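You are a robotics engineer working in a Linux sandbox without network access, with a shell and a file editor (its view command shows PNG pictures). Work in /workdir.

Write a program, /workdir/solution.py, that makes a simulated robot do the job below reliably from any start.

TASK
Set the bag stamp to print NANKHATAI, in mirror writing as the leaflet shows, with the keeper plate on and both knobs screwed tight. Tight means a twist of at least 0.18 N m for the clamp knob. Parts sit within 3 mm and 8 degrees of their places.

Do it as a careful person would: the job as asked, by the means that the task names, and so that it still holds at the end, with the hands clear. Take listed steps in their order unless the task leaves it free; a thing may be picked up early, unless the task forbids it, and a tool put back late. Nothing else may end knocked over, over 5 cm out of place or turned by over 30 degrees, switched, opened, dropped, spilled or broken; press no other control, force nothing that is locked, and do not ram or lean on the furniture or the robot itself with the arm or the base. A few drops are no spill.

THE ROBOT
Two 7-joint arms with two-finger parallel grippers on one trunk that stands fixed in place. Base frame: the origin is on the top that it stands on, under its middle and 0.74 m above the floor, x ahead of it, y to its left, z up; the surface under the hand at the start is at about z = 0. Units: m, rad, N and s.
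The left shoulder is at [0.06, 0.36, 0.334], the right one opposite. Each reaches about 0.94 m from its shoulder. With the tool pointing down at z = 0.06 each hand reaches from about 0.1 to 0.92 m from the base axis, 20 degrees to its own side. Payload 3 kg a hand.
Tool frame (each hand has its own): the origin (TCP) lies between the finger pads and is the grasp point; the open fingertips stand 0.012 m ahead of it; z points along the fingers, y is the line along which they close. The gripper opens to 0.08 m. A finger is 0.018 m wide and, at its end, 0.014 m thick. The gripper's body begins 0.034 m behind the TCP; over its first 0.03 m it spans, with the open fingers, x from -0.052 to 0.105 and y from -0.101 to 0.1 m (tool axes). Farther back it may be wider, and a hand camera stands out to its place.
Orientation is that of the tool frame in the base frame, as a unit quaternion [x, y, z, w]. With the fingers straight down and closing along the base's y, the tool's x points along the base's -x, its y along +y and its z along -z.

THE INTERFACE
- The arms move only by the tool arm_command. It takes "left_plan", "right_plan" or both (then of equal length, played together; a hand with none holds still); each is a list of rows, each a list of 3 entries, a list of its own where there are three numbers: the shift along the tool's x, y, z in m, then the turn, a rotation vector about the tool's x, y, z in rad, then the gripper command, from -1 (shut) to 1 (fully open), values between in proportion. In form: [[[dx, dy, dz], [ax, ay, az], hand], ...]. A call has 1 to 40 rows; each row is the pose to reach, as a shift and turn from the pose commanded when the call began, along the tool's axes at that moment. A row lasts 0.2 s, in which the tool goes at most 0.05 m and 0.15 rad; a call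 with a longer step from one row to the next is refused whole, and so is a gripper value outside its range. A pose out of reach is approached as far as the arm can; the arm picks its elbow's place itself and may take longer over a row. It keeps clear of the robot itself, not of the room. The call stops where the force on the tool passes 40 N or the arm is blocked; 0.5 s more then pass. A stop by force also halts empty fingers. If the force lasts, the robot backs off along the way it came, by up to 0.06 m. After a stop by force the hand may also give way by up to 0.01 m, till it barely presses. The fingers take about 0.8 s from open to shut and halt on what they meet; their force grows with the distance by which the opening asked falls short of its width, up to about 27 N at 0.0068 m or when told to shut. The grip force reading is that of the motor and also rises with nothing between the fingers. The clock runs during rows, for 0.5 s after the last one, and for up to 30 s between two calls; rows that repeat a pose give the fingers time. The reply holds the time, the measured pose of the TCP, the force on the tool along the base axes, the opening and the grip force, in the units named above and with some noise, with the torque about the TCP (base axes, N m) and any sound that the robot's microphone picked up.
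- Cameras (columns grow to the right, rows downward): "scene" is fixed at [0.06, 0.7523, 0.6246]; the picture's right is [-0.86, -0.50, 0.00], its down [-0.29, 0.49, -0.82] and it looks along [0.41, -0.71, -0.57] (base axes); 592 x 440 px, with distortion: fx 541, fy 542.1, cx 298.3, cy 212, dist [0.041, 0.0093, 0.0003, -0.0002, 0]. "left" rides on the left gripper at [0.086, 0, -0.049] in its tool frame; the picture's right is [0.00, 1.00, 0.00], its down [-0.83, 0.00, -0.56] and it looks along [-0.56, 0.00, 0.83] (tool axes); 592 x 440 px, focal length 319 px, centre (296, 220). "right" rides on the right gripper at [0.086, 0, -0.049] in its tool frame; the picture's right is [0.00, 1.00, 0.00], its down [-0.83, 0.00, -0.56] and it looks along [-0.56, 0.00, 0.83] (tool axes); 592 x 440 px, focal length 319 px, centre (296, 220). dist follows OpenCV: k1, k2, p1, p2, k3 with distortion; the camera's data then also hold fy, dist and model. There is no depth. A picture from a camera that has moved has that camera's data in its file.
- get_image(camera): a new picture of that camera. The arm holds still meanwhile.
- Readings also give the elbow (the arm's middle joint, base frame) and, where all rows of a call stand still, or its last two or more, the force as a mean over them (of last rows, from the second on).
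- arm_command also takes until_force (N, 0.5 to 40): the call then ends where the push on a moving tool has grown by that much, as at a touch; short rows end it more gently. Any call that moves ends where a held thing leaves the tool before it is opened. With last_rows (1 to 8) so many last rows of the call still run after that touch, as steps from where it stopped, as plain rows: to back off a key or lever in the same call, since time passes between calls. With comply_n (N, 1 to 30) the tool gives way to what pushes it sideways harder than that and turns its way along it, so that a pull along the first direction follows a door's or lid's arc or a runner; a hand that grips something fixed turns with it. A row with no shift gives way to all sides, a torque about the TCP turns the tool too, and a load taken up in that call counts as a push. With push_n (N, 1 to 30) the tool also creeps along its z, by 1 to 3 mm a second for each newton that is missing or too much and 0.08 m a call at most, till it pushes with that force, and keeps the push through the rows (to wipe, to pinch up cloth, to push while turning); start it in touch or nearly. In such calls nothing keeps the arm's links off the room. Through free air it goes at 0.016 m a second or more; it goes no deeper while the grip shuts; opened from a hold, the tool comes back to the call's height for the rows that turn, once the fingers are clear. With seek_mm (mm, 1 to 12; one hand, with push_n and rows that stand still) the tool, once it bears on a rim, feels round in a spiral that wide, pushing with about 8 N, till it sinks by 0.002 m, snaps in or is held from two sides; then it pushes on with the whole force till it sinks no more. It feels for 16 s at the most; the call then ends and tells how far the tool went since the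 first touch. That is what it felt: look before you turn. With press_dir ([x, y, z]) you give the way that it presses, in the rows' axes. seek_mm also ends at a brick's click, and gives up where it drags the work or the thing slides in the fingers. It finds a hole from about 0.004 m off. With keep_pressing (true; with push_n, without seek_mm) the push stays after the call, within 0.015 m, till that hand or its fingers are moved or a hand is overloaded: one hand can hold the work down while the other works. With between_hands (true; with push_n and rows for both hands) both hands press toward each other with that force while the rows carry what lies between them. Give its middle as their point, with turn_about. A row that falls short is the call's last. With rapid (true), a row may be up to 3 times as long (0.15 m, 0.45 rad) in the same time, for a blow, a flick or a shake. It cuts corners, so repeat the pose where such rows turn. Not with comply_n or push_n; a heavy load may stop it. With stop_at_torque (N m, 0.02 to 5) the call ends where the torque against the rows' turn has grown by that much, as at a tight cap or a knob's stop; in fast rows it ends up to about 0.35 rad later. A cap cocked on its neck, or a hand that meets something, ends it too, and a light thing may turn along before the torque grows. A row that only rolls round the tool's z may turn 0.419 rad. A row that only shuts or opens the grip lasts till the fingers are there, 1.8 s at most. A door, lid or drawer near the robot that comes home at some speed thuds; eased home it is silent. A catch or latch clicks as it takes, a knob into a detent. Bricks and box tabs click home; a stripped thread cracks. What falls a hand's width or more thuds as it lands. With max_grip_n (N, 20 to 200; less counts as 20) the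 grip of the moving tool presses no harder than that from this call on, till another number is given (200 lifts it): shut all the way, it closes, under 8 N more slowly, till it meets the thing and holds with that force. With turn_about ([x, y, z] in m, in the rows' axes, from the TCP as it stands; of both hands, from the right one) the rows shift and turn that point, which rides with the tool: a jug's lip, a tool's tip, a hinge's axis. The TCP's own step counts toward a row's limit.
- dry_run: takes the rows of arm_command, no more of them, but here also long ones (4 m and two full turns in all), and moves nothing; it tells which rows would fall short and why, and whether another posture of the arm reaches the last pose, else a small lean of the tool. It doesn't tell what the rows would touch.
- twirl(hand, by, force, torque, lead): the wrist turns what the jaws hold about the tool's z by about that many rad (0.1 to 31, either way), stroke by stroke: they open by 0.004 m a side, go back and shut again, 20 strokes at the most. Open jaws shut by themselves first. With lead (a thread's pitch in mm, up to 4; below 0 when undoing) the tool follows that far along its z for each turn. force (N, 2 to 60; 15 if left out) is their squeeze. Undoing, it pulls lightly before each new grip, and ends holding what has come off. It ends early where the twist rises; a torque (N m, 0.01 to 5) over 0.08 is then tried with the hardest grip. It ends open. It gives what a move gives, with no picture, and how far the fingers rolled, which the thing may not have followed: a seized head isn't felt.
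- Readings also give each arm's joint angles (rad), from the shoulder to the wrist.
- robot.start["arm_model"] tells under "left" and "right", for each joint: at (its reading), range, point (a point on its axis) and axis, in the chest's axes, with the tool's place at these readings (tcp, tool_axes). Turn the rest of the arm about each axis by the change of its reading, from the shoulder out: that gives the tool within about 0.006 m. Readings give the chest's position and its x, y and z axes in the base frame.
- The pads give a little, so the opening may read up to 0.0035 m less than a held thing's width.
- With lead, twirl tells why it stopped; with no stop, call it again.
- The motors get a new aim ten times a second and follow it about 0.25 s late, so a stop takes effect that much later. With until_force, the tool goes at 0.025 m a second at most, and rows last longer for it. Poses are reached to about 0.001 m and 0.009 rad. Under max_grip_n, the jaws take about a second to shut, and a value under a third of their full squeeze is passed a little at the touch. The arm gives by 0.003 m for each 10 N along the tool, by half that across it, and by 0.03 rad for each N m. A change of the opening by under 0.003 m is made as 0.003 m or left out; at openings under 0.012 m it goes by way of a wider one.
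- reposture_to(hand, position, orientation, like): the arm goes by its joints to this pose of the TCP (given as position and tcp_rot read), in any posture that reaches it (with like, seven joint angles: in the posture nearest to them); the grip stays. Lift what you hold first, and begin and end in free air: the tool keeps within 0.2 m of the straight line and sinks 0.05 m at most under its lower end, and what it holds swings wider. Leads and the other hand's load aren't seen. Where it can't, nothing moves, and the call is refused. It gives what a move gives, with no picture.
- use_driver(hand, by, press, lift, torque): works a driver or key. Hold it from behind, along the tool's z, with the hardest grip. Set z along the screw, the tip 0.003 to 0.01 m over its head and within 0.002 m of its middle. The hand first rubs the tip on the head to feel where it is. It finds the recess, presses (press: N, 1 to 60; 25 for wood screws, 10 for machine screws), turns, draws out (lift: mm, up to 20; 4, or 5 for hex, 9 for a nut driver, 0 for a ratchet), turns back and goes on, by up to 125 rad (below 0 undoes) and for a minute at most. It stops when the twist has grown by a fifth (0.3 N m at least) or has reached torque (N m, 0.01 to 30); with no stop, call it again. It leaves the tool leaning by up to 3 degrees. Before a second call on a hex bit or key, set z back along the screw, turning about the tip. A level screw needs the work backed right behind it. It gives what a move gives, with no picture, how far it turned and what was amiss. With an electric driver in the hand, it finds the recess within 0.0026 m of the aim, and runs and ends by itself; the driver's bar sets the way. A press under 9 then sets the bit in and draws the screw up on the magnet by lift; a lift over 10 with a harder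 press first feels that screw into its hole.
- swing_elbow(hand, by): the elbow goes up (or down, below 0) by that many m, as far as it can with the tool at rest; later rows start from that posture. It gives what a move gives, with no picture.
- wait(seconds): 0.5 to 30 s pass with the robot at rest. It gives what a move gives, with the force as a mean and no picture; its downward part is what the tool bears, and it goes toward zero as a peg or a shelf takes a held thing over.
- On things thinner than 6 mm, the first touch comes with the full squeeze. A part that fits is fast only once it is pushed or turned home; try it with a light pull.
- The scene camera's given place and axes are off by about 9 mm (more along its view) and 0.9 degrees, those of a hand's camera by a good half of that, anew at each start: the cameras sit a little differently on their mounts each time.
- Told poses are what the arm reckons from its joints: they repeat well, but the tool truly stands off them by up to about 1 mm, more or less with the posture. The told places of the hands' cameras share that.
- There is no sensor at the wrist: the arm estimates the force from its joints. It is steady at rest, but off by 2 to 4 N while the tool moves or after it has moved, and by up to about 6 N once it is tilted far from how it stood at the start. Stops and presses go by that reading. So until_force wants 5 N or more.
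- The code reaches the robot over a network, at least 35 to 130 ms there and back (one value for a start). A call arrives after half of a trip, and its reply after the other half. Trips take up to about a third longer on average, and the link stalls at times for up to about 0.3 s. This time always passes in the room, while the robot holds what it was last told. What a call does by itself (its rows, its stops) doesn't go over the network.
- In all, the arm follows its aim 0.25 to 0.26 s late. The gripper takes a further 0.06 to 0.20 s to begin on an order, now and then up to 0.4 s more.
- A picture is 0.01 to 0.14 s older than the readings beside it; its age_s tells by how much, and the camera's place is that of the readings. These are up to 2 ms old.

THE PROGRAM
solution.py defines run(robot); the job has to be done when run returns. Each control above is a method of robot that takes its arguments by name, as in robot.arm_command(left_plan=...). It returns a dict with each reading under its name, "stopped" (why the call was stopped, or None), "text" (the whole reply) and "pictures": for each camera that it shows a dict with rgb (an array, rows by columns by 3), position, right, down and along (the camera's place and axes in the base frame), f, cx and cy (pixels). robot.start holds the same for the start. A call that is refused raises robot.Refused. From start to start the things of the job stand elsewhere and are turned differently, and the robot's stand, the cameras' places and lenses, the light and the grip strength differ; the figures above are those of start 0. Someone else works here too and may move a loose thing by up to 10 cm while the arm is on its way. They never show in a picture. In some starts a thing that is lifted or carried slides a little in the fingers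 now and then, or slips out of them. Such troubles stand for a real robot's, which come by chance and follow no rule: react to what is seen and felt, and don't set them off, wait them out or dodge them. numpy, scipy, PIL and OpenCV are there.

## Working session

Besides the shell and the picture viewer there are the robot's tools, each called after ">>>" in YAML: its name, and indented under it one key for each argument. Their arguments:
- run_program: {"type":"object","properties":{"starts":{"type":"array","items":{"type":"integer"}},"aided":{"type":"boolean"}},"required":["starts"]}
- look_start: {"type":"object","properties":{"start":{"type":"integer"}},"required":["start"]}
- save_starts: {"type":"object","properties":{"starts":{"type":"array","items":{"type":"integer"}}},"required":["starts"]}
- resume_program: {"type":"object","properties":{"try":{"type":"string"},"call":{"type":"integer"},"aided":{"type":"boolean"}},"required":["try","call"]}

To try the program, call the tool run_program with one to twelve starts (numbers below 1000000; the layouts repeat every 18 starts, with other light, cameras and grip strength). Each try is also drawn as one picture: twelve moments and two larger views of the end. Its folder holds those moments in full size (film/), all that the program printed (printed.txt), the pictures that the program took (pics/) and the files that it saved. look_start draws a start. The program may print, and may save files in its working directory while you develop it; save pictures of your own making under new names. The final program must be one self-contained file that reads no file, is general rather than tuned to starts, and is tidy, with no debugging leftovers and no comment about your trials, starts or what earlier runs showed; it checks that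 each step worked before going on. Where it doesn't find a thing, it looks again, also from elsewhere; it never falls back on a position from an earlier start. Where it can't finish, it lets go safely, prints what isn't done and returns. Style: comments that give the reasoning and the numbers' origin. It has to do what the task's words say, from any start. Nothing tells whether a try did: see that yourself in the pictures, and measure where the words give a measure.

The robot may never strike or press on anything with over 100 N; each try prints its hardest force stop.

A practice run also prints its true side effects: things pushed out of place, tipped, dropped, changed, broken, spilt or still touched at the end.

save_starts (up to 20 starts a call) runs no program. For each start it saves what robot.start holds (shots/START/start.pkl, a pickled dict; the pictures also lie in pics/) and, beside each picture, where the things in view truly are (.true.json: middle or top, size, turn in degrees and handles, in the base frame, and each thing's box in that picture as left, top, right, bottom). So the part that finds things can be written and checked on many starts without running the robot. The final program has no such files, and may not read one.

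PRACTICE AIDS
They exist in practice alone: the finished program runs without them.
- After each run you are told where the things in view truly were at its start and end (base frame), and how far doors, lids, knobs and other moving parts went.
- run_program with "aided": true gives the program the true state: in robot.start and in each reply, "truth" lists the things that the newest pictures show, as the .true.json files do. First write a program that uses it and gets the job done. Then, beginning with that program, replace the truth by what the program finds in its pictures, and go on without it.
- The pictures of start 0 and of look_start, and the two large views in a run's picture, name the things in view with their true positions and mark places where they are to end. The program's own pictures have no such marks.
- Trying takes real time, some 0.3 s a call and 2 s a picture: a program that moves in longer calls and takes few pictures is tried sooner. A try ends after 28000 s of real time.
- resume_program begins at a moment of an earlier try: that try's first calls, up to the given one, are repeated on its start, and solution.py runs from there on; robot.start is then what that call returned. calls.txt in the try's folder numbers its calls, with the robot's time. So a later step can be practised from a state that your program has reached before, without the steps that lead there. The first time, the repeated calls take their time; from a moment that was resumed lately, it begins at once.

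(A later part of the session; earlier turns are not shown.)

```bash
cd /workdir; cat dev/p4_plan.py; cat dev/p6_debug.py; cat dev/e21.py; cat dev/e20.py
```

```text
# ----------------------------------------------------------------------------------------------
# Ways to hold a thing and to set it down
# ----------------------------------------------------------------------------------------------

HOVER = 0.055       # the hand looks from this high over a grasp, clear of the tallest block
PLAY = 0.010        # the fingers open this much wider than the thing, if there is room
KNOB_OPENING = 0.034    # between strokes; wider, the fingers would meet the last letter
ON_ITS_SIDE = 8     # the cost of setting a thing down other than upright
ARM_WEIGHT = 0.3    # what the arm's comfort counts beside the safety of a grasp
RESTING = np.array([(0, 0, 1), (1, 0, 0), (-1, 0, 0), (0, 0.99, -0.139), (0, -0.99, -0.139)])  # what may point up
HAND_OUTLINE = np.unique((PALM + fingers(0.02)).corners.reshape(-1, 3) * [1, 0, 1], axis=0)


def lifted(P, by):
    """Tool poses moved upward, in the plane of the pads so that these pass the thing freely."""
    up = np.array([0, 0, 1]) - P[..., 2, 1, None] * P[..., :3, 1]
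    return pose(by * up / norm(up)[..., None]) @ P


def lowest(T, points):
    """The height of the lowest of the points, for each of the poses T."""
    return (T[..., 2, :3] @ points.T).min(-1) + T[..., 2, 3]


def tightness(gap, weight):
    """A cost for coming nearer than 5 mm, the sum of what pictures and arm may be off by."""
    return np.where(gap > 0.0008, weight * np.maximum(1 - gap / 0.005, 0), np.inf)


def settled(shape, T, level):
    """The pose into which a thing tips when it is let go so: the nearest way that it can rest."""
    up = RESTING[np.argmax(RESTING @ T[2, :3])]
    axis = np.cross(T[:3, :3] @ up, [0, 0, 1])
    about = shift(*shape.middle(T))
    return shape.rest(about @ twist(np.r_[0, 0, 0, axis]) @ inv(about) @ T, level)


def stances(shape, held):
    """How to set down a thing that is held so (in tool axes): tool poses over the origin, costs.

    The hand can tilt by about 33 degrees with its camera down and by 62 with it up before it meets
    the table, which together is just enough to stand a lying block up. A block may be let go a few
    degrees off upright; it tips only at 20. Failing that, the thing is laid on a side.
    """
    ups = held[:, :3, :3] @ RESTING.T
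    best, cheapest = np.zeros_like(held), np.full(len(held), np.inf)
    for side, lean in itertools.product(range(len(RESTING)), (0, 2, -2, 4, -4, 7, -7)):
        x, y, z = ups[..., side].T
        P = DOWN @ spin(1, np.arctan2(x, -z) + lean * DEG)
        P[:, 2, 3] = -lowest(P @ held, shape.corners)
        P[:, 0, 3] = -(P @ held @ [*shape.middle(np.eye(4)), 1])[:, 0]
        cost = ON_ITS_SIDE * (side > 0) + 0.2 * abs(lean) + tightness(lowest(P, HAND_OUTLINE), 2)
        better = (cost < cheapest) & (P[:, 2, 2] < 0) & (np.abs(y) < 0.25)
        best[better], cheapest[better] = P[better], cost[better]
    return best, cheapest


@dataclass
class Grasps:
    """Tool poses in a thing's frame. Those of one `family` differ only by a shift.

    Each has the width between the pads, a cost, and further costs for setting the thing down and
    for fitting it to the holder.
    """
    T: np.ndarray
    family: np.ndarray
    width: np.ndarray
    cost: np.ndarray
    setting: np.ndarray
    fitting: np.ndarray

    def ranked(self, T, to_fit):
        """The grasps that keep the hand off the table with the thing at T, best first, and costs."""
        poses = T @ self.T
        tilt, roll = np.arccos(np.clip(-poses[:, 2, 2], -1, 1)), np.abs(poses[:, 2, 1])
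        cost = self.cost + (self.fitting if to_fit else self.setting) + 2 * tilt + 2 * roll
        index = np.flatnonzero(np.isfinite(cost) & (tilt < 72 * DEG) & (roll < 0.72))
        index = index[lowest(poses[index], HAND_OUTLINE) > 0.0008]
        index = index[np.argsort(cost[index])]
        return index, cost[index]


def face(x, z0, z1):
    """Points 2 mm apart on a flat side, `x` mm to both sides of its middle."""
    return np.array(list(itertools.product(np.arange(1 - x, x, 2), [0], np.arange(z0 + 1, z1, 2)))) * MM


def side_grasps(shape, width, frames, step, side, avoid=np.zeros((0, 3)), fits=lambda T: False):
    """Grasps across two opposite sides, along the y of each frame and at any tilt about it.

    The more of `side` the pads cover the better, and they must keep off `avoid`. `fits` tells
    which of the grasps leave room for fitting the thing.
    """
    tilts, x, z = (a.ravel() for a in np.meshgrid(np.arange(0, 360, step), np.arange(-14, 15, 2),
                                                  np.arange(-8, 33, 2)))
    T = pose(np.c_[x, 0 * x, z] * MM) @ DOWN @ spin(1, tilts * DEG)

    def under_pad(points, margin):
        x, z = (np.float32(row[:, :3]) @ np.float32(points.T) + row[:, 3:] for row in inv(T).swapaxes(0, 1)[::2])
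        return (np.abs(x) < 0.009 + margin) & (z > -0.009) & (z < 0.012 + margin)

    cover = under_pad(side, 0).mean(1)
    cover /= cover.max()
    # The thing stays 6 mm clear of the palm, and a round one has to lie well within the pads' width.
    off_centre = np.abs(inv(T)[:, 0] @ [*side.mean(0), 1])
    keep = ((cover > 0.27) & ~under_pad(avoid, 0.0025).any(1) & ((off_centre < 0.004) | (shape is not KNOB))
            & (lowest(inv(frames[0] @ T), shape.corners) > -0.028))
    each = lambda values: np.tile(values[keep], len(frames))
    T = (frames[:, None] @ T[keep]).reshape(-1, 4, 4)
    family = each(tilts) + 360 * np.repeat(np.arange(len(frames)), keep.sum()) + 1j * width
    return Grasps(T, family, np.full(len(T), width), 1.5 / each(cover) - 1.5 + 0.03 * np.abs(each(x)),
                  stances(shape, inv(T))[1], np.where(fits(T), 0, np.full(len(T), np.inf)))


def all_grasps():
    """The grasps of blocks, knobs and the plate, by their colour."""
    # A block goes into its pocket held across the holder, by its body, with the hand above its foot.
    across = side_grasps(BLANK, 0.019, spin(2, [0, np.pi]), 3, face(7, FOOT_TOP, BODY_TOP), face(7, 0, FOOT_TOP),
                         lambda T: (lowest(T, HAND_OUTLINE) > 0.0115) & (T[:, 2, 2] < -0.7))
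    along = side_grasps(BLANK, 0.014, spin(2, [np.pi / 2, -np.pi / 2]), 3, face(9, 0, BODY_TOP))
    ends = shift(z=TYPE_HEIGHT / 2 * MM) @ spin(0, [np.pi / 2, -np.pi / 2]) @ shift(z=-0.015)
    by_ends = side_grasps(BLANK, 0.031, ends, 6, face(6, 7, 23))
    by_foot = side_grasps(BLANK, 0.024, spin(2, [0, np.pi]), 3, face(7, 1, FOOT_TOP))
    kinds = (across, along, by_ends, by_foot)
    block = Grasps(*map(np.concatenate, zip(*(vars(kind).values() for kind in kinds))))
    # A knob is screwed about the tool's own axis.
    knob = side_grasps(KNOB, 0.025, spin(2, np.arange(0, 360, 15) * DEG), 6, face(3, 2, KNOB_TOP),
                       fits=lambda T: (T[:, 2, 2] < -0.999) & (norm(T[:, :2, 3]) == 0) & (T[:, 2, 3] > 0.013))
    # The plate is held across its width with the fingertips 5 mm below it. It hangs level when held
    # near its middle; 14 mm off that, the camera has the end of the window in view.
    x, z, turns = (a.ravel() for a in np.meshgrid([-14, -30, 0, 20], [7, 9, 11, 13], [0, 180]))
    plate = Grasps(spin(2, turns * DEG) @ pose(np.c_[x, 0 * x, z] * MM) @ DOWN, turns + 1j * x,
                   np.full(len(x), 0.042), 0.1 * np.abs(x + 14) + 0.3 * (z - 7), 0.0 * x, 0.0 * x)
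    return {"cream": block, "dark": knob, "brass": plate}


@dataclass
class Plan:
    """A way to take a thing: the tool's pose in the thing's frame, and the fingers' settings."""
    arm: Arm
    thing: Thing
    grasp: np.ndarray
    width: float
    opening: float
    cost: float


class Planner:
    """Chooses grasps, places to set things down, and strokes.

    `failed` lists the arms and tool poses that have been tried in vain, so that a second attempt
    goes about it differently.
    """

    def __init__(self, scene):
        self.scene, self.grasps, self.failed = scene, all_grasps(), []

    def room(self, thing, poses, opening):
        """A cost for the hand's nearness to other things; most for those that could be upset."""
        points = np.array(poses)[:, :3, 3]
        middle = points.mean(0)
        within = norm(points - middle).max() + 0.2
        return sum(tightness(hand_gap(poses, opening, boxes.near(middle, within), 0.005), weight)
                   for boxes, weight in ((self.scene.fixtures(), 1), (self.scene.things(but=thing), 4)))

    def effort(self, arm, thing, P):
        """The arm's cost for coming down to the pose P."""
        misses = [apart(P, Q) for tried, Q in self.failed if tried is arm]
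        return (ARM_WEIGHT * arm.effort([lifted(P, HOVER), P], self.scene.obstacles(but=thing))
                + sum(3 * np.exp(-distance / 0.02 - angle / 0.3) for distance, angle in misses))

    def seat_room(self, thing, poses, width):
        """The hand's room at a seat, shut and opened; taken a little above, as it may stop there."""
        poses = lifted(poses, 0.006 if thing.shape is PLATE else 0.002)
        shut = self.room(thing, poses, width) if thing.is_block else 0
        return 0.5 * np.minimum(shut, 8) + self.room(thing, poses, width + 0.008)

    def grasp(self, arm, thing, seats=None):
        """The best plan for taking the thing, or None.

        With `seats`, the grasp must suit fitting the thing, at one of these poses if any are given;
        else it must suit setting the thing down.
        """
        grasps = self.grasps[thing.shape.cue]
        index, cost = grasps.ranked(thing.T, seats is not None)
        best, tried = Plan(arm, thing, None, 0, 0, np.inf), defaultdict(list)
        for first in range(0, len(index), 300):
            if cost[first] > best.cost - 0.8:
                break
            chunk, found = index[first:first + 300], []
            for width in set(grasps.width[chunk]):
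                these = grasps.width[chunk] == width
                G, base = grasps.T[chunk[these]], cost[first:first + 300][these]
                if seats:
                    base = base + np.min([self.seat_room(thing, seat @ G, width) for seat in seats], 0)
                for play, extra in ((PLAY, 0), (0.006, 1)):
                    total = base + extra + self.room(thing, thing.T @ G, width + play)
                    found += [(c, i, width + play) for c, i in zip(total, chunk[these]) if c < np.inf]
            for total, i, opening in sorted(found):
                # Nearly equal grasps fare alike with the arm, so only the best of a family is tried;
                # but close to the arm's own column a few millimetres decide.
                P = thing.T @ grasps.T[i]
                out = min(norm(P[:2, 3] - arm.chain.shoulder[:2]), 0.2)
                if total > best.cost - 0.8 or any(cheaper <= total and out < before + 0.003
                                                  for cheaper, before in tried[grasps.family[i]]):
                    continue
                if self.room(thing, [lifted(P, by) for by in (0.012, 0.025, 0.04, HOVER)], opening).max() > total:
                    continue
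                tried[grasps.family[i]].append((total, out))
                total += self.effort(arm, thing, P)
                if seats and total < best.cost:
                    total += min(self.effort(arm, thing, seat @ grasps.T[i]) for seat in seats)
                if total < best.cost:
                    best = Plan(arm, thing, grasps.T[i], grasps.width[i], opening, total)
        return best if best.cost < np.inf else None

    def seat(self, arm, thing, seats, held):
        """Which of the seats suits the arm best with the thing held so; None if none will do."""
        poses = np.array(seats) @ inv(held)
        costs = self.seat_room(thing, poses, arm.width) + [self.effort(arm, thing, P) for P in poses]
        return costs.argmin() if costs.min() < np.inf else None

    def spots(self, arm, reach):
        """Level places on the table or the mat with `reach` of room round them, clear of the walls,
        the leaflet and the arms' feet by a hand's breadth."""
        scene = self.scene
        xy = np.array(list(itertools.product(np.arange(0.2, 0.6, 0.015), np.arange(-0.55, 0.5, 0.015))))
        spots = raised(xy, 0.004)
        keep = scene.supports().distance(spots) > reach - 0.01
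        if scene.mat is not None:
            on_mat = MAT.solid.at(scene.mat).grown([-reach / 2, -reach / 2, 0]).distance(spots) < 0
            keep, spots[on_mat, 2] = keep | on_mat, 0.012
        keep &= scene.things().distance(spots) > reach
        keep &= (scene.screens() + scene.walls()).distance(spots + [0, 0, 0.06]) > reach + 0.07
        keep &= np.minimum(*(norm(xy - a.chain.shoulder[:2]) for a in (arm, arm.other))) > 0.25
        return spots[keep] - [0, 0, 0.004]

    def spot(self, arm, thing, held):
        """The tool pose for setting the thing down near the hand, at a place and turn from which it
        can be taken up again in the best way; and the level there. None if there is no room."""
        if thing.shape is PLATE:
            return self.on_rests(arm, thing, held)
        (stance,), (cost,) = stances(thing.shape, held[None])
        spots = self.spots(arm, 0.045)
        if cost == np.inf or not len(spots):
            return None
        grasps = self.grasps[thing.shape.cue]
        again = grasps.ranked(stance @ held, to_fit=cost < ON_ITS_SIDE)[0][0]
        uses = ((stance, arm.width + PLAY), (stance @ held @ grasps.T[again], grasps.width[again] + PLAY))
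        way = 3 * norm(spots[:, :2] - arm.T[:2, 3])
        spots, way = spots[np.argsort(way)], np.sort(way)
        best, cheapest = None, np.inf
        for first, yaw in itertools.product(range(0, len(spots), 80), np.arange(0, 360, 20) * DEG):
            if way[first] > cheapest - 0.8:
                break
            places, cost = pose(spots[first:first + 80], rot(2, yaw)), way[first:first + 80]
            for P, opening in uses:
                # A further 10 mm from other things leave room for the poses to change a little.
                cost = (cost + self.room(thing, lifted(places @ P, 0.001), opening)
                        + (hand_gap(places @ P, opening, self.scene.things(), 0.015) < 0.015))
            if cost.min() < cheapest - 0.8:
                place = places[cost.argmin()]
                total = cost.min() + sum(self.effort(arm, thing, place @ P) for P, _ in uses)
                if total < cheapest:
                    best, cheapest = (place @ stance, place[2, 3]), total
        return best

    def on_rests(self, arm, plate, held):
        """The same for the plate, which goes back on its rests."""
        T = self.scene.plate_home
        k = self.seat(arm, plate, [T, T @ HALF_TURN], held)
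        return None if k is None else ((T, T @ HALF_TURN)[k] @ inv(held), T[2, 3])

    def strokes(self, arm, knob, stud):
        """The tool pose at which strokes on a seated knob begin and how far they turn; or None.

        The open fingers must pass the last letter, and the hand the leaflet.
        """
        step = 10 * DEG
        poses = shift(*stud) @ DOWN @ spin(2, np.arange(36) * step)
        letters = sum((thing.solid.at(self.scene.holder) for thing in self.scene.fitted.values()
                       if thing.is_block), NOTHING)
        free = ((hand_gap(poses, KNOB_OPENING, letters) > 0.002)
                & (hand_gap(poses, 0.04, self.scene.upright_things()) > 0.008))
        best, cheapest = None, np.inf
        for count, first in itertools.product((15, 11, 8, 5, 3), range(36)):
            shortness = 0.5 * (15 - count)
            if shortness < cheapest - 2 and np.roll(free, -first)[:count + 1].all():
                way = [lifted(poses[first], HOVER), poses[first], poses[(first + count) % 36]]
                cost = shortness + arm.effort(way, self.scene.obstacles(but=knob))
                if cost < cheapest:
                    best, cheapest = (poses[first], count * step), cost
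        return best


# ---- development only ----
import pickle, time, traceback, builtins
np.set_printoptions(precision=2, suppress=True, linewidth=200)
_LOG = open("log.txt", "w"); _D = dict(job=None, n=0, calls=0, t=0, truth={})
def log(*a):
    builtins.print(f"[{_D['calls']} {_D['t']:.0f}s]", *a, file=_LOG, flush=True)
def print(*a):
    log("PRINT", *a); builtins.print(*a)
def _plan(p):
    P = p.thing.T @ p.grasp
    return f"{p.arm.name} c{p.cost:.1f} w{p.width*1e3:.0f}/{p.opening*1e3:.0f} tilt {np.arcsin(P[2,0])/DEG:.0f} roll {np.arcsin(P[2,1])/DEG:.0f} at {(p.grasp[:3,3]*1e3).round(0)} low {lowest(P,HAND_OUTLINE)*1e3:.1f}"
Plan.__repr__ = _plan
def _err(th, truth):
    tr = [t for t in truth if "tilt" in t and ("block" in t["name"]) == th.is_block and ("plate" in t["name"]) == (th.shape is PLATE)]
    if not tr: return ""
    c = carry(th.T, [0, 0, .0155 if th.is_block else .002 if th.shape is PLATE else .006]); t = min(tr, key=lambda t: norm(c - t["centre"]))
    return f"<{t['name'][6:8]} t{t['tilt']} e{((c - t['centre'])*1e3).round(1)}>"
def _thing(th, truth):
    return f"{th}@{(th.middle*1e3).round(0)} t{np.arccos(th.T[2,2].clip(-1,1))/DEG:.0f}{'L'*th.leans}{'' if th.sure else '?'} {_err(th, truth)}"
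class _Robot:
    def __init__(s, r): s.r = r; s.start = r.start; s.Refused = r.Refused
    def __getattr__(s, name):
        def call(**k):
            try: o = getattr(s.r, name)(**k)
            except s.r.Refused as e: log("REFUSED", name, e); raise
            _D["calls"] += 1; _D["t"] = o.get("time", _D["t"])
            if name == "get_image":
                job = _D["job"]; p = dict(o["pictures"][k["camera"]]); rgb = p.pop("rgb"); cam = job.cameras[k["camera"]]
                _D["last"] = o.get("truth", [])
                for t in _D["last"]: _D["truth"][t["name"], tuple(t["centre"])] = t
                p.update(label=traceback.extract_stack()[-3].name, arm=k["camera"], width=job.arm.width, truth=o.get("truth"), png=cv2.imencode(".png", rgb)[1], mount=cam.mount, wood=cam.wood, state=_state(job))
                with open("pics.pkl", "ab") as f: pickle.dump(p, f)
                log("pic", _D["n"], p["label"], k["camera"]); _D["n"] += 1
            elif name == "dry_run":
                if "fall short" in o["text"]: log("DRY", o["text"])
            else:
                if o.get("stopped") and "until_force" not in k: log("STOPPED", name, o["stopped"])
                for line in o["text"].split("\n"):
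                    if "sound" in line or "heard" in line or "thud" in line: log("SOUND", line)
            return o
        return call
def _pack(th):
    return th and (next(k for k, s in {**BLOCKS, "blank": BLANK, "knob": KNOB, "plate": PLATE}.items() if s is th.shape), th.T, th.level, th.leans, th.sure, th.letter, th.looks)
def _state(job):
    sc = job.scene
    return dict(large={k: getattr(sc, k) for k in ("holder", "leaflet", "mat", "board", "plate_home")}, boxes={k: (getattr(sc, k).T, getattr(sc, k).half) for k in ("cloth",)},
                plate=_pack(sc.plate), loose=[_pack(t) for t in sc.loose], fitted={p.name: _pack(t) for p, t in sc.fitted.items()}, carried=_pack(job.carried), held=job.held,
                cams={k: (c.mount, c.wood) for k, c in job.cameras.items()}, q=(job.left.q, job.right.q), call=_D["calls"], arm=job.arm.name, tight=[p.name for p in job.tight], width=getattr(job, "width", 0), openings=(job.left.opening, job.right.opening))
_init = Job.__init__
def _job(self, robot): _init(self, _Robot(robot)); _D["job"] = self
Job.__init__ = _job
def _wrap(name):
    f = getattr(Scene, name)
    def g(self, *a, **k):
        before = {id(t): t.sure for t in self.loose}; old = list(self.loose); t0 = time.process_time(); r = f(self, *a, **k)
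        if name == "update" or not _D.get("seen"):
            _D["seen"] = 1; truth = _D["last"] if name == "update" and len(a[0]) == 1 else list(_D["truth"].values())
            if Scene.checks: log("  checks", str(Scene.checks).replace("np.float64", "")); Scene.checks.clear()
            for t in self.loose:
                if before.get(id(t)) is None or before[id(t)] and not t.sure: log("  new " if id(t) not in before else "  doubt", _thing(t, truth), str(getattr(t, "dbg", "")[:3]).replace("np.float64", ""))
            gone = [t for t in old if t not in self.loose and self.things().distance(t.middle) > 0.004]
            if gone: log("  gone", [_thing(t, []) for t in gone])
            log("  count", len(self.blocks), len(self.knobs), len(self.fitted), "cpu %.1f" % (time.process_time() - t0))
        return r
    setattr(Scene, name, g)
_wrap("update"); _wrap("discover")
def _work(self):
    arm = self.arm = self.right; arm.opening = KNOB_OPENING; P = arm.T.copy(); P = flat(*P[:3, 3], yaw_of(P @ inv(DOWN))) @ DOWN; stroke = 1.39
    def st(tag, seconds=0.5):
        r = arm.command("wait", seconds=seconds); a = np.array(r[arm.name + "_ft_torque"])
        log(tag, "roll %.3f" % rotvec(inv(P) @ arm.T)[2], "tq %.3f %.3f %.3f" % tuple(a), "F", arm.force, "pos", (arm.T - P)[:3, 3] / MM, "w %.1f" % (arm.width / MM), r[arm.name + "_gripper_force"])
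        return r
    def truth():
        o = self.robot.r.get_image(camera=arm.name); t = [t for t in o["truth"] if "knob" in t["name"] or "holder" in t["name"]]
        log("TRUTH", [(t["name"][:5], t["centre"], t["yaw"]) for t in t], "rel", (t[1]["yaw"] - t[0]["yaw"]) % 360 if len(t) > 1 else None)
    truth()
    for k in range(4): r = st("open long", 4)
    log(r["text"])
    for limit in (0.3, 0.3, 0.3, 0.3, 0.3, 0.3, 0.4, 0.4, 0.55, 0.55, 0.8, 0.8):
        arm.grip(0)
        r = arm.command("arm_command", right_plan=arm.rows([arm.aim] * 8), push_n=15); arm.aim = arm.T; st("pushed")
        n = 14; poses = [arm.aim @ spin(2, stroke * k / n) for k in range(1, n + 1)]
        r = arm.command("arm_command", right_plan=arm.rows(poses), push_n=15, stop_at_torque=limit); arm.aim = arm.T
        log("limit", limit, r["stopped"], r["right_ft_torque"], arm.force)
        st("turned", 2); truth()
        arm.grip(KNOB_OPENING); arm.glide(P @ spin(2, rotvec(inv(P) @ arm.aim)[2]), P, turn=0.4); truth()
Job.work = _work
Job.finish = lambda self: None
def _screw(self, place):
    scene = self.scene; arm = self.arm
    knob, seat = scene.fitted[place], place.seats[0][:3, 3] - [0, 0, THREAD]
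    P, stroke = self.planner.strokes(arm, knob, carry(scene.holder, seat + [0, 0, KNOB_GRIP]))
    arm.grip(KNOB_OPENING)
    arm.go([lifted(P, HOVER), P, P @ spin(2, stroke)])
    view = self.picture(); self.check_holder(view)
    P[:2, 3] = self.measure_knob(knob, [view])[:2, 3]
    arm.glide(lifted(P, 0.045)); self.lower(P)
    def st(tag):
        r = arm.command("wait", seconds=0.5); a = np.array(r[arm.name + "_ft_torque"])
        log(tag, "roll %.3f" % rotvec(inv(P) @ arm.T)[2], "tq %.3f %.3f %.3f" % tuple(a), "F", arm.force, "pos", (arm.T - P)[:3, 3] / MM, "w %.1f" % (arm.width / MM), r[arm.name + "_gripper_force"])
        return a[2]
    def truth():
        o = self.robot.r.get_image(camera=arm.name); log("TRUTH", [(t["name"][:5], t["centre"], t["yaw"]) for t in o["truth"] if "knob" in t["name"] or "holder" in t["name"]])
    total = 0; log("stroke", stroke); truth()
    while total + stroke < 36:
        arm.grip(0); st("shut")
        s = arm.move(P @ spin(2, stroke), turn=0.4, stop_at_torque=0.1); total += rotvec(inv(P) @ arm.T)[2]; st(f"fast {total:.1f} {s}")
        arm.grip(KNOB_OPENING); arm.glide(arm.aim @ spin(2, -rotvec(inv(P) @ arm.aim)[2]), P, turn=0.4)
    truth(); high = 0
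    while total < 50 and high < 6:
        st("open"); arm.grip(0); st("shut"); a = 0
        while a + 0.1 < stroke and high < 6:
            a += 0.1; total += 0.1
            s = arm.move(P @ spin(2, a), turn=0.05); t = st(f"slow {total:.1f} {s}")
            if abs(t) > 0.17: truth()
            high += abs(t) > 0.25
            if total > 46 and abs(t) > .1: high += .5
        arm.grip(KNOB_OPENING); st("open"); arm.glide(arm.aim @ spin(2, -rotvec(inv(P) @ arm.aim)[2]), P, turn=0.4); truth()
    self.rise(); v = self.picture(); self.check_holder(v); self.tight.append(place)
Job.screw = _screw
def _work(self):
    self.survey()
    self.scene.loose = self.scene.knobs; self.scene.complete = lambda: True
    for place in self.places[9:11]:
        self.fit(place)
    self.screw(place)
Job.work = _work
```

```bash
cd /workdir; cat dev/an.py; cat dev/resume.py; cat dev/t38.py; cat dev/sub.py; cat lg.sh; ls runs shots
```

```text
# analysis helpers: load a run's picture stream, rebuild scenes, draw overlays
import sys,time,pickle,glob; sys.path.insert(0,'/workdir/dev')
from mont import mont
for f in ('p1_motion','p2_vision','p3_scene','p4_plan','p5_task'): exec(compile(open(f'/workdir/dev/{f}.py').read(),f,'exec'))
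np.set_printoptions(precision=2,suppress=True,linewidth=190)
def log(*a): print(*a)
SH={**BLOCKS,'blank':BLANK,'knob':KNOB,'plate':PLATE}; PL={p.name:p for p in places()}
def load(run):
    out=[]
    with open(f'/workdir/runs/{run}/pics.pkl','rb') as f:
        while 1:
            try: out.append(pickle.load(f))
            except EOFError: return out
def unpack(t): return t and Thing(SH[t[0]],*t[1:])
def scene(p):
    st=p['state']; sc=Scene()
    for k,v in st['large'].items(): setattr(sc,k,v)
    sc.cloth=Boxes(*st['boxes']['cloth'])
    sc.plate=unpack(st['plate']); sc.loose=[unpack(t) for t in st['loose']]; sc.fitted={PL[k]:unpack(t) for k,t in st['fitted'].items()}
    return sc
def cams(P):
    out={}
    for k,(m,w) in P[-1]['state']['cams'].items(): out[k]=Camera(); out[k].mount,out[k].wood=m,w
    return out
def view(p,C):
    p=dict(p); p['rgb']=cv2.imdecode(p['png'],1); v=View(p,C[p['arm']],fingers(p['width'])); v.p=p; return v
def draw(v,items,sc=1,crop=None,size=220):
    im=v.p['rgb'].copy(); o=np.zeros(2)
    if crop is not None:
        o=np.clip(np.rint(v.project(np.array(crop))-size/2),0,np.maximum(v.size-size,0)).astype(int); im=im[o[1]:o[1]+size,o[0]:o[0]+size]
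    im=cv2.resize(im,None,fx=sc,fy=sc,interpolation=cv2.INTER_CUBIC if sc>=1 else cv2.INTER_AREA)
    for shape,T,*col in items:
        e=shape.edges; pts=carry(T,e.points); own=((v.eye-pts)/norm(v.eye-pts)[:,None])@T[:3,:3]
        ok=(np.sum(own*e.normal,1)>.12)&(np.sum(own*e.averted,1)<.08)&(v.depth(pts)>.02)
        for q in v.project(pts[ok]): cv2.circle(im,tuple(np.rint((q-o+.5)*sc-.5).astype(int).tolist()),int(sc>1.5),col[0] if col else (0,255,255),-1)
    return im
def overlay(p,C,sc=1,after=None,**k):
    v=view(p,C); s=scene(after or p); st=p['state']
    items=[(t.shape,t.T,(0,255,255) if t.sure else (255,0,255)) for t in s.loose+[s.plate] if t]
    if s.holder is not None: items+=[(POCKETS,s.holder,(0,255,0))]+[(t.shape,s.holder@t.T,(0,128,255)) for t in s.fitted.values()]
    if st['carried']: items.append((SH[st['carried'][0]],v.tool@(after or p)['state']['held'],(255,255,0)))
    return draw(v,items,sc,**k)
def show(ims,cols,name='a'): cv2.imwrite(f'/workdir/v/{name}.png',mont([np.ascontiguousarray(i[:,:,::-1]) if i.ndim==3 else cv2.cvtColor(i,cv2.COLOR_GRAY2BGR) for i in ims],cols))
class FR: pass
def arms(p,s,sc):
    r=FR(); r.start=pickle.load(open(f'/workdir/shots/{s}/start.pkl','rb')); L,R=Arm(r,'left',sc),Arm(r,'right',sc); L.other,R.other=R,L
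    for a,q in zip((L,R),p['state']['q']): a.q=q; a.T=a.aim=a.chain.tool(q)
    return L,R
if __name__=='__main__' and sys.argv[0].endswith('an.py'):
    P=load(sys.argv[1]); C=cams(P); idx=eval('list('+sys.argv[2]+')'); sc=float(sys.argv[4]) if len(sys.argv)>4 else 1; ims=[]
    for i in idx:
        im=draw(view(P[i],C),[],sc) if 'raw' in sys.argv else overlay(P[i],C,sc,P[min(i+1,len(P)-1)] if 'after' in sys.argv else None)
        cv2.putText(im,f"{i} {P[i]['label']}",(5,18),0,0.6,(0,255,0),2); ims.append(im)
    show(ims,int(sys.argv[3]))
# python3 dev/resume.py RUN PIC : builds solution.py so that it goes on from the state saved with that picture; prints the call number
import sys,pickle,base64,subprocess
run,i=sys.argv[1],int(sys.argv[2]); out=[]
with open(f'/workdir/runs/{run}/pics.pkl','rb') as f:
    for _ in range(i+1): p=pickle.load(f)
st=p['state']
open('/workdir/dev/_res.py','w').write(f'''
import base64
_ST = pickle.loads(base64.b64decode({base64.b64encode(pickle.dumps(st))!r}))
def _survey(job):
    sc, st = job.scene, _ST; SH = {{**BLOCKS, "blank": BLANK, "knob": KNOB, "plate": PLATE}}; PL = {{p.name: p for p in job.places}}
    un = lambda t: t and Thing(SH[t[0]], *t[1:])
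    for k, v in st["large"].items(): setattr(sc, k, v)
    sc.cloth = Boxes(*st["boxes"]["cloth"])
    if "rests" in st["boxes"]: R = st["boxes"]["rests"][0]; sc.plate_home = pose(R[:, :3, 3].mean(0) + [0, 0, .006], R[0, :3, :3])
    sc.plate = un(st["plate"]); sc.loose = [un(t) for t in st["loose"]]; sc.fitted = {{PL[k]: un(t) for k, t in st["fitted"].items()}}
    job.tight = [PL[k] for k in st.get("tight", [])]
    for k, (m, w) in st["cams"].items(): job.cameras[k].mount, job.cameras[k].wood = m, w
    job.arm = job.left if {p['arm']!r} == "left" else job.right
    for a in (job.left, job.right): a.opening = a.width
    if st["carried"]:
        job.carried = un(st["carried"]); job.width = job.arm.width; job.arm.opening = 0; job.hold(st["held"])
    _D["seen"] = 1; _D["last"] = []
Job.survey = _survey
''')
subprocess.run(['/workdir/build.sh','dev/_res.py']+sys.argv[3:])
line=[l for l in open(f'/workdir/runs/{run}/log.txt') if f' pic {i} ' in l][0]; print(line.strip())
n=sum(' pic ' in l for l in open(f'/workdir/runs/{run}/log.txt')); g=[l.split()[0] for l in open(f'/workdir/runs/{run}/calls.txt') if 'get_image' in l]; print('RESUME AT CALL',g[len(g)-n+i])
exec(open('/workdir/dev/an.py').read().split("if __name__")[0])
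E=[]
for run in sys.argv[1:]:
    P=load(run); C=cams(P); print(run)
    for i,p in enumerate(P[:-1]):
        st=p['state']
        if p['label']!='insert' or st['carried'][0] in('plate','knob'): continue
        v=view(p,C); sc=scene(p); sh=SH[st['carried'][0]]; t0=time.time()
        held,s1,h1=fit_held(v,sh,st['held']); T=v.tool@held
        H,s2,h2=fit_holder(v,sc.stamp(),sc.holder,sh.solid.at(T).grown(.001))
        c=carry(T,[0,0,.0155]); tr=min([t for t in p['truth'] if 'block' in t['name']],key=lambda t:norm(c-t['centre']))
        th=[t for t in p['truth'] if 'holder' in t['name']]
        R=v.tool[:3,:3]*[1,1,-1]; eb=(c-tr['centre'])@R*1e3; eh=((H[:3,3]-th[0]['centre'])@R*1e3)[:2]
        E.append((eb[0],eh[0],eb[0]-eh[0],np.arccos(T[2,2])/DEG-tr['tilt']))
        if abs(E[-1][2])>1.1 or abs(E[-1][3])>1.6: print(i,st['carried'][0],'blk',eb.round(1),'tilt %.1f/%s'%(np.arccos(T[2,2])/DEG,tr['tilt']),round(s1,2),h1,'holder',eh.round(1),round(s2,2),h2,'first'*(P[i-1]['label']=='take'),'%.1fs'%(time.time()-t0))
print(len(E),np.sqrt(np.mean(np.square(E),0)))
def sub(path, old, new):
    path='/workdir/dev/'+{1:'p1_motion',2:'p2_vision',3:'p3_scene',4:'p4_plan',5:'p5_task',6:'p6_debug'}[path]+'.py'
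    s=open(path).read(); assert s.count(old)==1,(path,old[:70],s.count(old)); open(path,'w').write(s.replace(old,new))
def cut(path, start, end, new):
    path='/workdir/dev/'+{1:'p1_motion',2:'p2_vision',3:'p3_scene',4:'p4_plan',5:'p5_task',6:'p6_debug'}[path]+'.py'
    s=open(path).read(); assert s.count(start)==1,(path,start,s.count(start)); a=s.index(start); b=s.index(end,a) if end else len(s); open(path,'w').write(s[:a]+new+s[b:])
#!/bin/sh
# lg.sh rundir [pattern to drop]
grep -v "^\[[0-9]* [0-9]*s\] \(pic\|  checks\|  count\)" /workdir/runs/$1/log.txt | sed 's/stopped in row [0-9]* ([a-z]* hand): the force on the tool changed by as much as was asked; the commanded pose now lies on the row.s line, as far along as the tool got/TOUCH/; s/\[([0-9-]*, [0-9.-]*, [0-9.]*, [0-9]*), (.*$//' | uniq | cut -c1-200
runs:
002_start0
003_start0
004_start0
005_start12
005_start15
005_start2
005_start5
005_start6
005_start7
005_start8
005_start9
006_start0
007_start0
007_start1
007_start2
007_start3
008_start6
009_start0
009_start5
010_start0
011_start0
011_start2
011_start5
011_start7
012_start2
013_start7
014_start5
015_start5
016_start2
017_start2
018_start3
018_start4
019_start3

shots:
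0
1
10
11
12
13
14
15
16
17
2
3
4
5
6
7
8
9
```

```bash
cd /workdir; sed -n 1,330p dev/p2_vision.py
```

```text
# ----------------------------------------------------------------------------------------------
# Pictures
# ----------------------------------------------------------------------------------------------

# Where the hand camera is said to sit; its axes are the picture's right, down and along.
CAMERA_LEAN = 34.2 * DEG
MOUNT = shift(0.086, 0, -0.0485) @ spin(1, -CAMERA_LEAN) @ spin(2, np.pi / 2)


def ramp(x, zero, one):
    return np.clip((x - zero) / (one - zero), 0, 1).astype(np.float32)


def blur(image, sigma):
    return cv2.GaussianBlur(image, (0, 0), sigma)


def sample(image, px):
    """The image at these (column, row) places, interpolated."""
    px = np.asarray(px, np.float32)
    grid = px.reshape(len(px), -1, 2)
    out = cv2.remap(image, grid, None, cv2.INTER_LINEAR, borderMode=cv2.BORDER_REPLICATE)
    return out.reshape(px.shape[:-1] + image.shape[2:])


def fixed(px):
    """Pixel places in sixteenths, as OpenCV draws them."""
    return np.clip(np.rint(px * 16), -1e6, 1e6).astype(np.int32)


def fill_hull(image, px, value):
    cv2.fillConvexPoly(image, cv2.convexHull(fixed(px)), value, shift=4)


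class Camera:
    """What is learnt about a hand camera: where it really sits, and how it shows the table's wood."""

    def __init__(self):
        self.mount = MOUNT
        self.wood = None


class View:
    """A picture of a hand camera, with maps of how much each pixel looks like each material.

    The maps come from the ratios green/red and blue/green, counted from those of the wood, since
    ratios hardly change with shade. In logs, grey things lie at (0.21, 0.33), the green board at
    (0.55, 0.09), brass at (-0.03, -0.75) and the blocks' cream at (0.10, 0.08). Sunlight shifts
    all of them by up to 0.07, so cream is counted from the wood close by.
    """

    def __init__(self, picture, camera, in_hand):
        self.camera, self.f = camera, picture["f"]
        self.centre = np.array([picture["cx"], picture["cy"]]) - 0.5
        axes = np.column_stack([picture[k] for k in ("right", "down", "along")])
        self.tool = pose(picture["position"], Rotation.from_matrix(axes).as_matrix()) @ inv(MOUNT)
        self.in_hand = in_hand.grown(0.001).at(self.tool)
        self.rgb = blur(picture["rgb"].astype(np.float32), 0.6) + 2
        self.size = np.array(self.rgb.shape[1::-1])
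        r, g, b = np.log(blur(self.rgb, 0.6)).transpose(2, 0, 1)
        u, v = g - r, b - g
        if camera.wood is None:
            wood = (u < -0.1) & (u > -0.6) & (v < -0.2) & (v > -0.7)
            camera.wood = np.median(u[wood]), np.median(v[wood])
        u, v = u - camera.wood[0], v - camera.wood[1]
        red = ramp(u, -0.2, -0.6)
        wood = (np.abs(u) < 0.1) & (np.abs(v) < 0.15)
        light = g - np.median(g[wood] if wood.mean() > 0.03 else g)
        # An opening wider than a block takes the blocks off the wood.
        filled = np.where(blur((u < -0.1).astype(np.float32), 2) > 0.03, 1, blur(u, 2))
        ground = ndimage.grey_opening(filled, 75).clip(-0.1, 0.04)
        grey = ramp(v, 0.08, 0.22) * ramp(u, 0.0, 0.1) * ramp(u, 0.46, 0.36)
        # Where red and cream blend, and where a block's side mirrors the wood in front of
        # something grey, the ratios are those of wood; both count as cream.
        pale = ramp(u - ground, 0.02, 0.06) * ramp(u + v, 0.46, 0.32)
        cream = np.maximum.reduce([pale, ndimage.grey_closing(blur(grey, 1), 61) - grey,
                                   ndimage.grey_dilation(red, 5) * ramp(u + v, 0.3, 0.15)])
        maps = {
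            "wood": wood,
            "grey": grey,
            "dark": grey * ramp(light, -0.1, -0.4),
            "green": ramp(u - 0.62 * v, 0.15, 0.35) * ramp(u, 0.2, 0.4),
            "brass": ramp(v, -0.25, -0.55) * ramp(u, -0.35, -0.2),
            "pale": pale * ramp(g - ndimage.grey_opening(blur(g, 2), 75), 0.05, 0.15),
            "cream": cream * (1 - red),
            "red": red,
        }
        self.maps = {cue: np.uint8(255 * image) for cue, image in maps.items()}

    def amount(self, cue, px):
        """How much these places look like the material, from 0 to 1."""
        return sample(self.maps[cue], px) / np.float32(255)

    @property
    def T(self):
        return self.tool @ self.camera.mount

    @property
    def eye(self):
        return self.T[:3, 3]

    def depth(self, points):
        return (points - self.eye) @ self.T[:3, 2]

    def project(self, points):
        T = self.T
        p = (points - T[:3, 3]) @ T[:3, :3]
        return p[..., :2] / np.maximum(p[..., 2:], 1e-3) * self.f + self.centre

    def on_plane(self, px, z):
        """Where the rays through these pixels meet the level z."""
        px = np.asarray(px, float)
        rays = np.concatenate([(px - self.centre) / self.f, np.ones_like(px[..., :1])], -1)
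        rays = rays @ self.T[:3, :3].T
        return self.eye + rays * (z - self.eye[2]) / np.minimum(rays[..., 2:], -1e-3)

    def shows(self, points, hidden=NOTHING, margin=3):
        """Which points lie in the picture, and not behind the hand or those boxes."""
        px = self.project(points)
        inside = ((px > margin) & (px < self.size - 1 - margin)).all(-1)
        return inside & ~(self.in_hand + hidden).hide(self.eye, points)

    def steepness(self, point):
        """The sine of the angle at which the camera looks down on the point."""
        return (self.eye[2] - point[2]) / norm(self.eye - point)


# ----------------------------------------------------------------------------------------------
# The shapes of the things, in mm as measured in calibrated pictures; z = 0 is their underside
# ----------------------------------------------------------------------------------------------

@dataclass
class Edges:
    """Points along a shape's edges.

    Each has the edge's direction, the normal of the face that it bounds, the normal of a face that
    must be turned away for it to count (or zero), and the map that is high on its face and low
    beside it ("" for any contrast).
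    """
    points: np.ndarray
    along: np.ndarray
    normal: np.ndarray
    averted: np.ndarray
    cue: np.ndarray

    @staticmethod
    def line(a, b, normal, cue="", averted=(0, 0, 0), spacing=2.5):
        """From a to b, which runs counterclockwise round the face; corners are left out."""
        a, b = np.array(a, float), np.array(b, float)
        count = max(1, round(norm(b - a) / spacing))
        points = a + np.outer((np.arange(count) + 0.5) / count, b - a)
        each = lambda v: np.tile(np.array(v, float), (count, 1))
        return Edges(points * MM, each((b - a) / norm(b - a)), each(normal), each(averted),
                     np.full(count, cue, object))

    @staticmethod
    def face(corners, cue="", spacing=2.5):
        """Round a flat face whose corners are given counterclockwise."""
        corners = np.array(corners, float)
        normal = np.cross(corners, np.roll(corners, -1, 0)).sum(0)
        return Edges.join(Edges.line(a, b, normal / norm(normal), cue, spacing=spacing)
                          for a, b in zip(corners, np.roll(corners, -1, 0)))

    @staticmethod
    def prism(outline, z0, z1, cue, spacing=2.5):
        """Where an upright prism of one colour stands out: its top or bottom edge, by the view."""
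        lines, up = [], np.array([0, 0, 1.0])
        for a, b in zip(outline, np.roll(outline, -1, 0)):
            wall = np.cross(np.r_[b - a, 0], up) / norm(b - a)
            for p, q, z, normal, averted in ((a, b, z1, up, wall), (b, a, z1, wall, up),
                                             (a, b, z0, wall, -up)):
                lines.append(Edges.line((*p, z), (*q, z), normal, cue, averted, spacing))
        return Edges.join(lines)

    @staticmethod
    def join(parts):
        return Edges(*map(np.concatenate, zip(*(vars(part).values() for part in parts))))

    def __add__(self, other):
        return Edges.join([self, other])

    def __getitem__(self, which):
        return Edges(*(values[which] for values in vars(self).values()))

    def at(self, T):
        directions = (v @ T[:3, :3].T for v in (self.along, self.normal, self.averted))
        return Edges(carry(T, self.points), *directions, self.cue)


@dataclass
class Shape:
    """Edges to fit, boxes to keep clear of, and convex parts to paint in the colour `cue`.

    A block also has its letter's outlines. `mark` is the point that a blob of colour gives away.
    """
    edges: Edges
    solid: Boxes
    cue: str = ""
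    parts: list = field(default_factory=list)
    glyph: list = field(default_factory=list)
    mark: tuple = (0, 0, 0)

    @property
    def corners(self):
        return np.vstack(self.parts)

    def middle(self, T):
        return carry(T, self.solid.T[:, :3, 3].mean(0))

    def rest(self, T, level):
        """The pose T, raised or lowered till the shape touches that level."""
        return shift(z=level - carry(T, self.corners)[:, 2].min()) @ T


def oblong(x, y):
    return np.array([(-x, -y), (x, -y), (x, y), (-x, y)], float)


def circle(radius, count=24):
    angles = np.arange(count) * 2 * np.pi / count
    return radius * np.c_[np.cos(angles), np.sin(angles)]


def raised(outline, z):
    return np.c_[outline, np.full(len(outline), z)]


def solid_of(*layers):
    """The corners of a convex part, from pairs of an outline and its height."""
    return np.vstack([raised(outline, z) for outline, z in layers]) * MM


WORD = "NANKHATAI"
TYPE_HEIGHT, BODY_TOP, FOOT_TOP = 31, 28, 10

# The mirrored letters as seen from above with their tops toward +y; holes run clockwise.
GLYPHS = {
    "N": [[(-6, -8), (-3.3, -8), (3.4, 1.8), (3.4, -8), (6, -8), (6, 8), (3.3, 8), (-3.4, -1.8),
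           (-3.4, 8), (-6, 8)]],
    "A": [[(-6, -8), (-3.3, -8), (-2.2, -4), (2.2, -4), (3.3, -8), (6, -8), (6, -6.7), (1.3, 8),
           (-1.3, 8), (-6, -6.7)], [(-1.3, -1.4), (0, 2), (1.3, -1.4)]],
    "K": [[(-6, 5.3), (0.8, -0.3), (-6, -6), (-6, -8), (-3.3, -8), (3.4, -2.7), (3.4, -8), (6, -8),
           (6, 8), (3.4, 8), (3.4, 2.5), (-3.3, 8), (-6, 8)]],
    "H": [[(-6, -8), (-3.4, -8), (-3.4, -1.3), (3.4, -1.3), (3.4, -8), (6, -8), (6, 8), (3.4, 8),
           (3.4, 1.3), (-3.4, 1.3), (-3.4, 8), (-6, 8)]],
    "T": [[(-1.3, -8), (1.3, -8), (1.3, 5.5), (6, 5.5), (6, 8), (-6, 8), (-6, 5.5), (-1.3, 5.5)]],
    "I": [oblong(1.3, 8)],
    "L": [[(-6, -8), (6, -8), (6, 8), (3.4, 8), (3.4, -5.5), (-6, -5.5)]],
    "E": [[(-6, -8), (6, -8), (6, 8), (-6, 8), (-6, 5.5), (3.4, 5.5), (3.4, 1.3), (-4, 1.3),
           (-4, -1.3), (3.4, -1.3), (3.4, -5.5), (-6, -5.5)]],
}
SAME_UPSIDE_DOWN = "NHI"
HALF_TURN = spin(2, np.pi)


def block_shape(glyph):
    """A block: a foot 14 x 24 with a chamfer below, a body 14 x 19 with a bevel, and the letter."""
    profile = [(-12, 1.5), (12, 1.5), (12, 10), (9.5, 10), (9.5, 27), (-9.5, 27), (-9.5, 10), (-12, 10)]
    half = Edges.face([(7, y, z) for y, z in profile])
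    for y, z0, z1 in ((12, 1.5, 10), (9.5, 10, 27)):
        half += Edges.face([(7, y, z0), (-7, y, z0), (-7, y, z1), (7, y, z1)])
    for a, b, wall in (((7, 12, 10), (-7, 12, 10), (0, 1, 0)), ((7, 9.5, 27), (-7, 9.5, 27), (0, 1, 0)),
                       ((7, -9.5, 27), (7, 9.5, 27), (1, 0, 0))):
        half += Edges.line(a, b, (0, 0, 1), averted=wall)
    edges = half + half.at(HALF_TURN) + Edges.face(raised(oblong(5.5, 10.5)[::-1], 0))
    glyph = [np.array(outline, float) for outline in glyph]
    for outline in glyph:
        edges += Edges.prism(outline, BODY_TOP, TYPE_HEIGHT, "red", 2.0)
    parts = [solid_of((oblong(5.5, 10.5), 0), (oblong(7, 12), 1.5), (oblong(7, 12), FOOT_TOP)),
             solid_of((oblong(7, 9.5), FOOT_TOP), (oblong(7, 9.5), 27), (oblong(6, 8.5), BODY_TOP))]
    solid = Boxes.mm((-7, 7, -12, 12, 0, FOOT_TOP), (-7, 7, -9.5, 9.5, FOOT_TOP, TYPE_HEIGHT))
    return Shape(edges, solid, "cream", parts, glyph, (0, 0, 0.0295))


BLOCKS = {letter: block_shape(glyph) for letter, glyph in GLYPHS.items()}
BLANK = block_shape([])     # a block whose letter is not known
BEVEL = Edges.face(raised(oblong(6, 8.5), BODY_TOP))    # its upper edge, which only shows close up

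# A knob is a knurled disc with a threaded hole right through and a collar 2 mm high beneath.
KNOB_TOP, RIM, COLLAR, BORE = 12, circle(12.6), circle(7), circle(3.2, 12)
KNOB = Shape(Edges.join(Edges.face(raised(outline, z), spacing=2.0) for outline, z in (
                 (RIM, KNOB_TOP), (BORE, KNOB_TOP), (RIM[::-1], 2), (COLLAR[::-1], 0), (BORE[::-1], 0)))
             + Edges.join(Edges.line((*a, z), (*b, z), np.r_[a + b, 0] / norm(a + b), averted=(0, 0, up))
                          for a, b in zip(RIM, np.roll(RIM, -1, 0)) for z, up in ((2, -1), (KNOB_TOP, 1))),
             Boxes.mm((-12, 12, -5, 5, 0, KNOB_TOP)).at(spin(2, np.arange(4) * np.pi / 4)),
             "dark", [solid_of((COLLAR, 0), (RIM, 2), (RIM, KNOB_TOP))], mark=(0, 0, 0.007))

# The holder has nine pockets 18 mm apart and 10 mm deep between bevelled dividers, and two studs.
HOLDER_TOP, POCKET_FLOOR, PITCH, STUD_X, STUD_TOP = 18, 8, 18, 115, 33
HOLDER = Shape(Edges.face(raised(oblong(133, 26), HOLDER_TOP), "grey", 3.0),
               Boxes.mm((-133, 133, -26, 26, 0, HOLDER_TOP),
                        *[(x - 3, x + 3, -3, 3, HOLDER_TOP, STUD_TOP) for x in (-STUD_X, STUD_X)]))
HOLLOW = Boxes.mm((-133, 133, -26, 26, 0, POCKET_FLOOR),      # the holder without its dividers
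                  *[(x0 * s, x1 * s, y0 * s, y1 * s, 0, HOLDER_TOP) for s in (-1, 1)
                    for x0, x1, y0, y1 in ((-133, 133, 12.5, 26), (79.5, 133, -12.5, 12.5))])
DIVIDERS = Edges.join(Edges.line((x + dx, -10, z), (x + dx, 10, z), normal, spacing=4.0)
                      for x in (np.arange(8) - 3.5) * PITCH
                      for dx, z, normal in ((0.5, 18, (0, 0, 1)), (1.5, 17, (0.7, 0, 0.7))))
POCKETS = Shape(HOLDER.edges + DIVIDERS + DIVIDERS.at(HALF_TURN), HOLLOW)

PLATE_TOP = 4
PLATE = Shape(Edges.prism(oblong(133, 20.9), 0, PLATE_TOP, "brass", 3.0)
              + Edges.prism(oblong(80.3, 10.4)[::-1], 0, PLATE_TOP, "brass", 2.0),
              Boxes.mm(*[(x0 * s, x1 * s, y0 * s, y1 * s, 0, PLATE_TOP) for s in (-1, 1)
                         for x0, x1, y0, y1 in ((-133, 133, 10.5, 21), (80.5, 133, -10.5, 10.5))]),
              "brass", [solid_of((oblong(133, 21), 0), (oblong(133, 21), PLATE_TOP))])
RESTS = Boxes.mm(*[(x - 5, x + 5, -30, 30, -12, 0) for x in (-70, 70)])   # under the plate at first

MAT = Shape(Edges.prism(oblong(110, 110), 0, 8, "grey", 5.0), Boxes.mm((-110, 110, -110, 110, 0, 8)))
BOARD = Shape(Edges.prism(oblong(140, 85), 0, 8, "green", 5.0), Boxes.mm((-140, 140, -85, 85, 0, 8)))

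# The leaflet is an A3 sheet that leans back by 27 degrees from its foot line, which runs along y.
LEAFLET = Shape(Edges.face([(0, 210, 0), (0, -210, 0), (135, -210, 265), (135, 210, 265)], "grey", 5.0),
                Boxes.mm((0.5, 12, -211, 211, 0, 298)).at(spin(1, 27 * DEG))
                + Boxes.mm((70, 195, -211, 211, 0, 130)))


# ----------------------------------------------------------------------------------------------
# Fitting a shape's edges to pictures
# ----------------------------------------------------------------------------------------------

def find_edges(view, edges, T, reach, hidden):
    """Looks up to `reach` pixels to both sides of each visible edge point for the edge.

    Returns the points' indices, the places found, the directions looked in, and how many points
    should have been visible. Far off, the material's map guides; close by, colour steps are sharper.
    """
    points = carry(T, edges.points)
```

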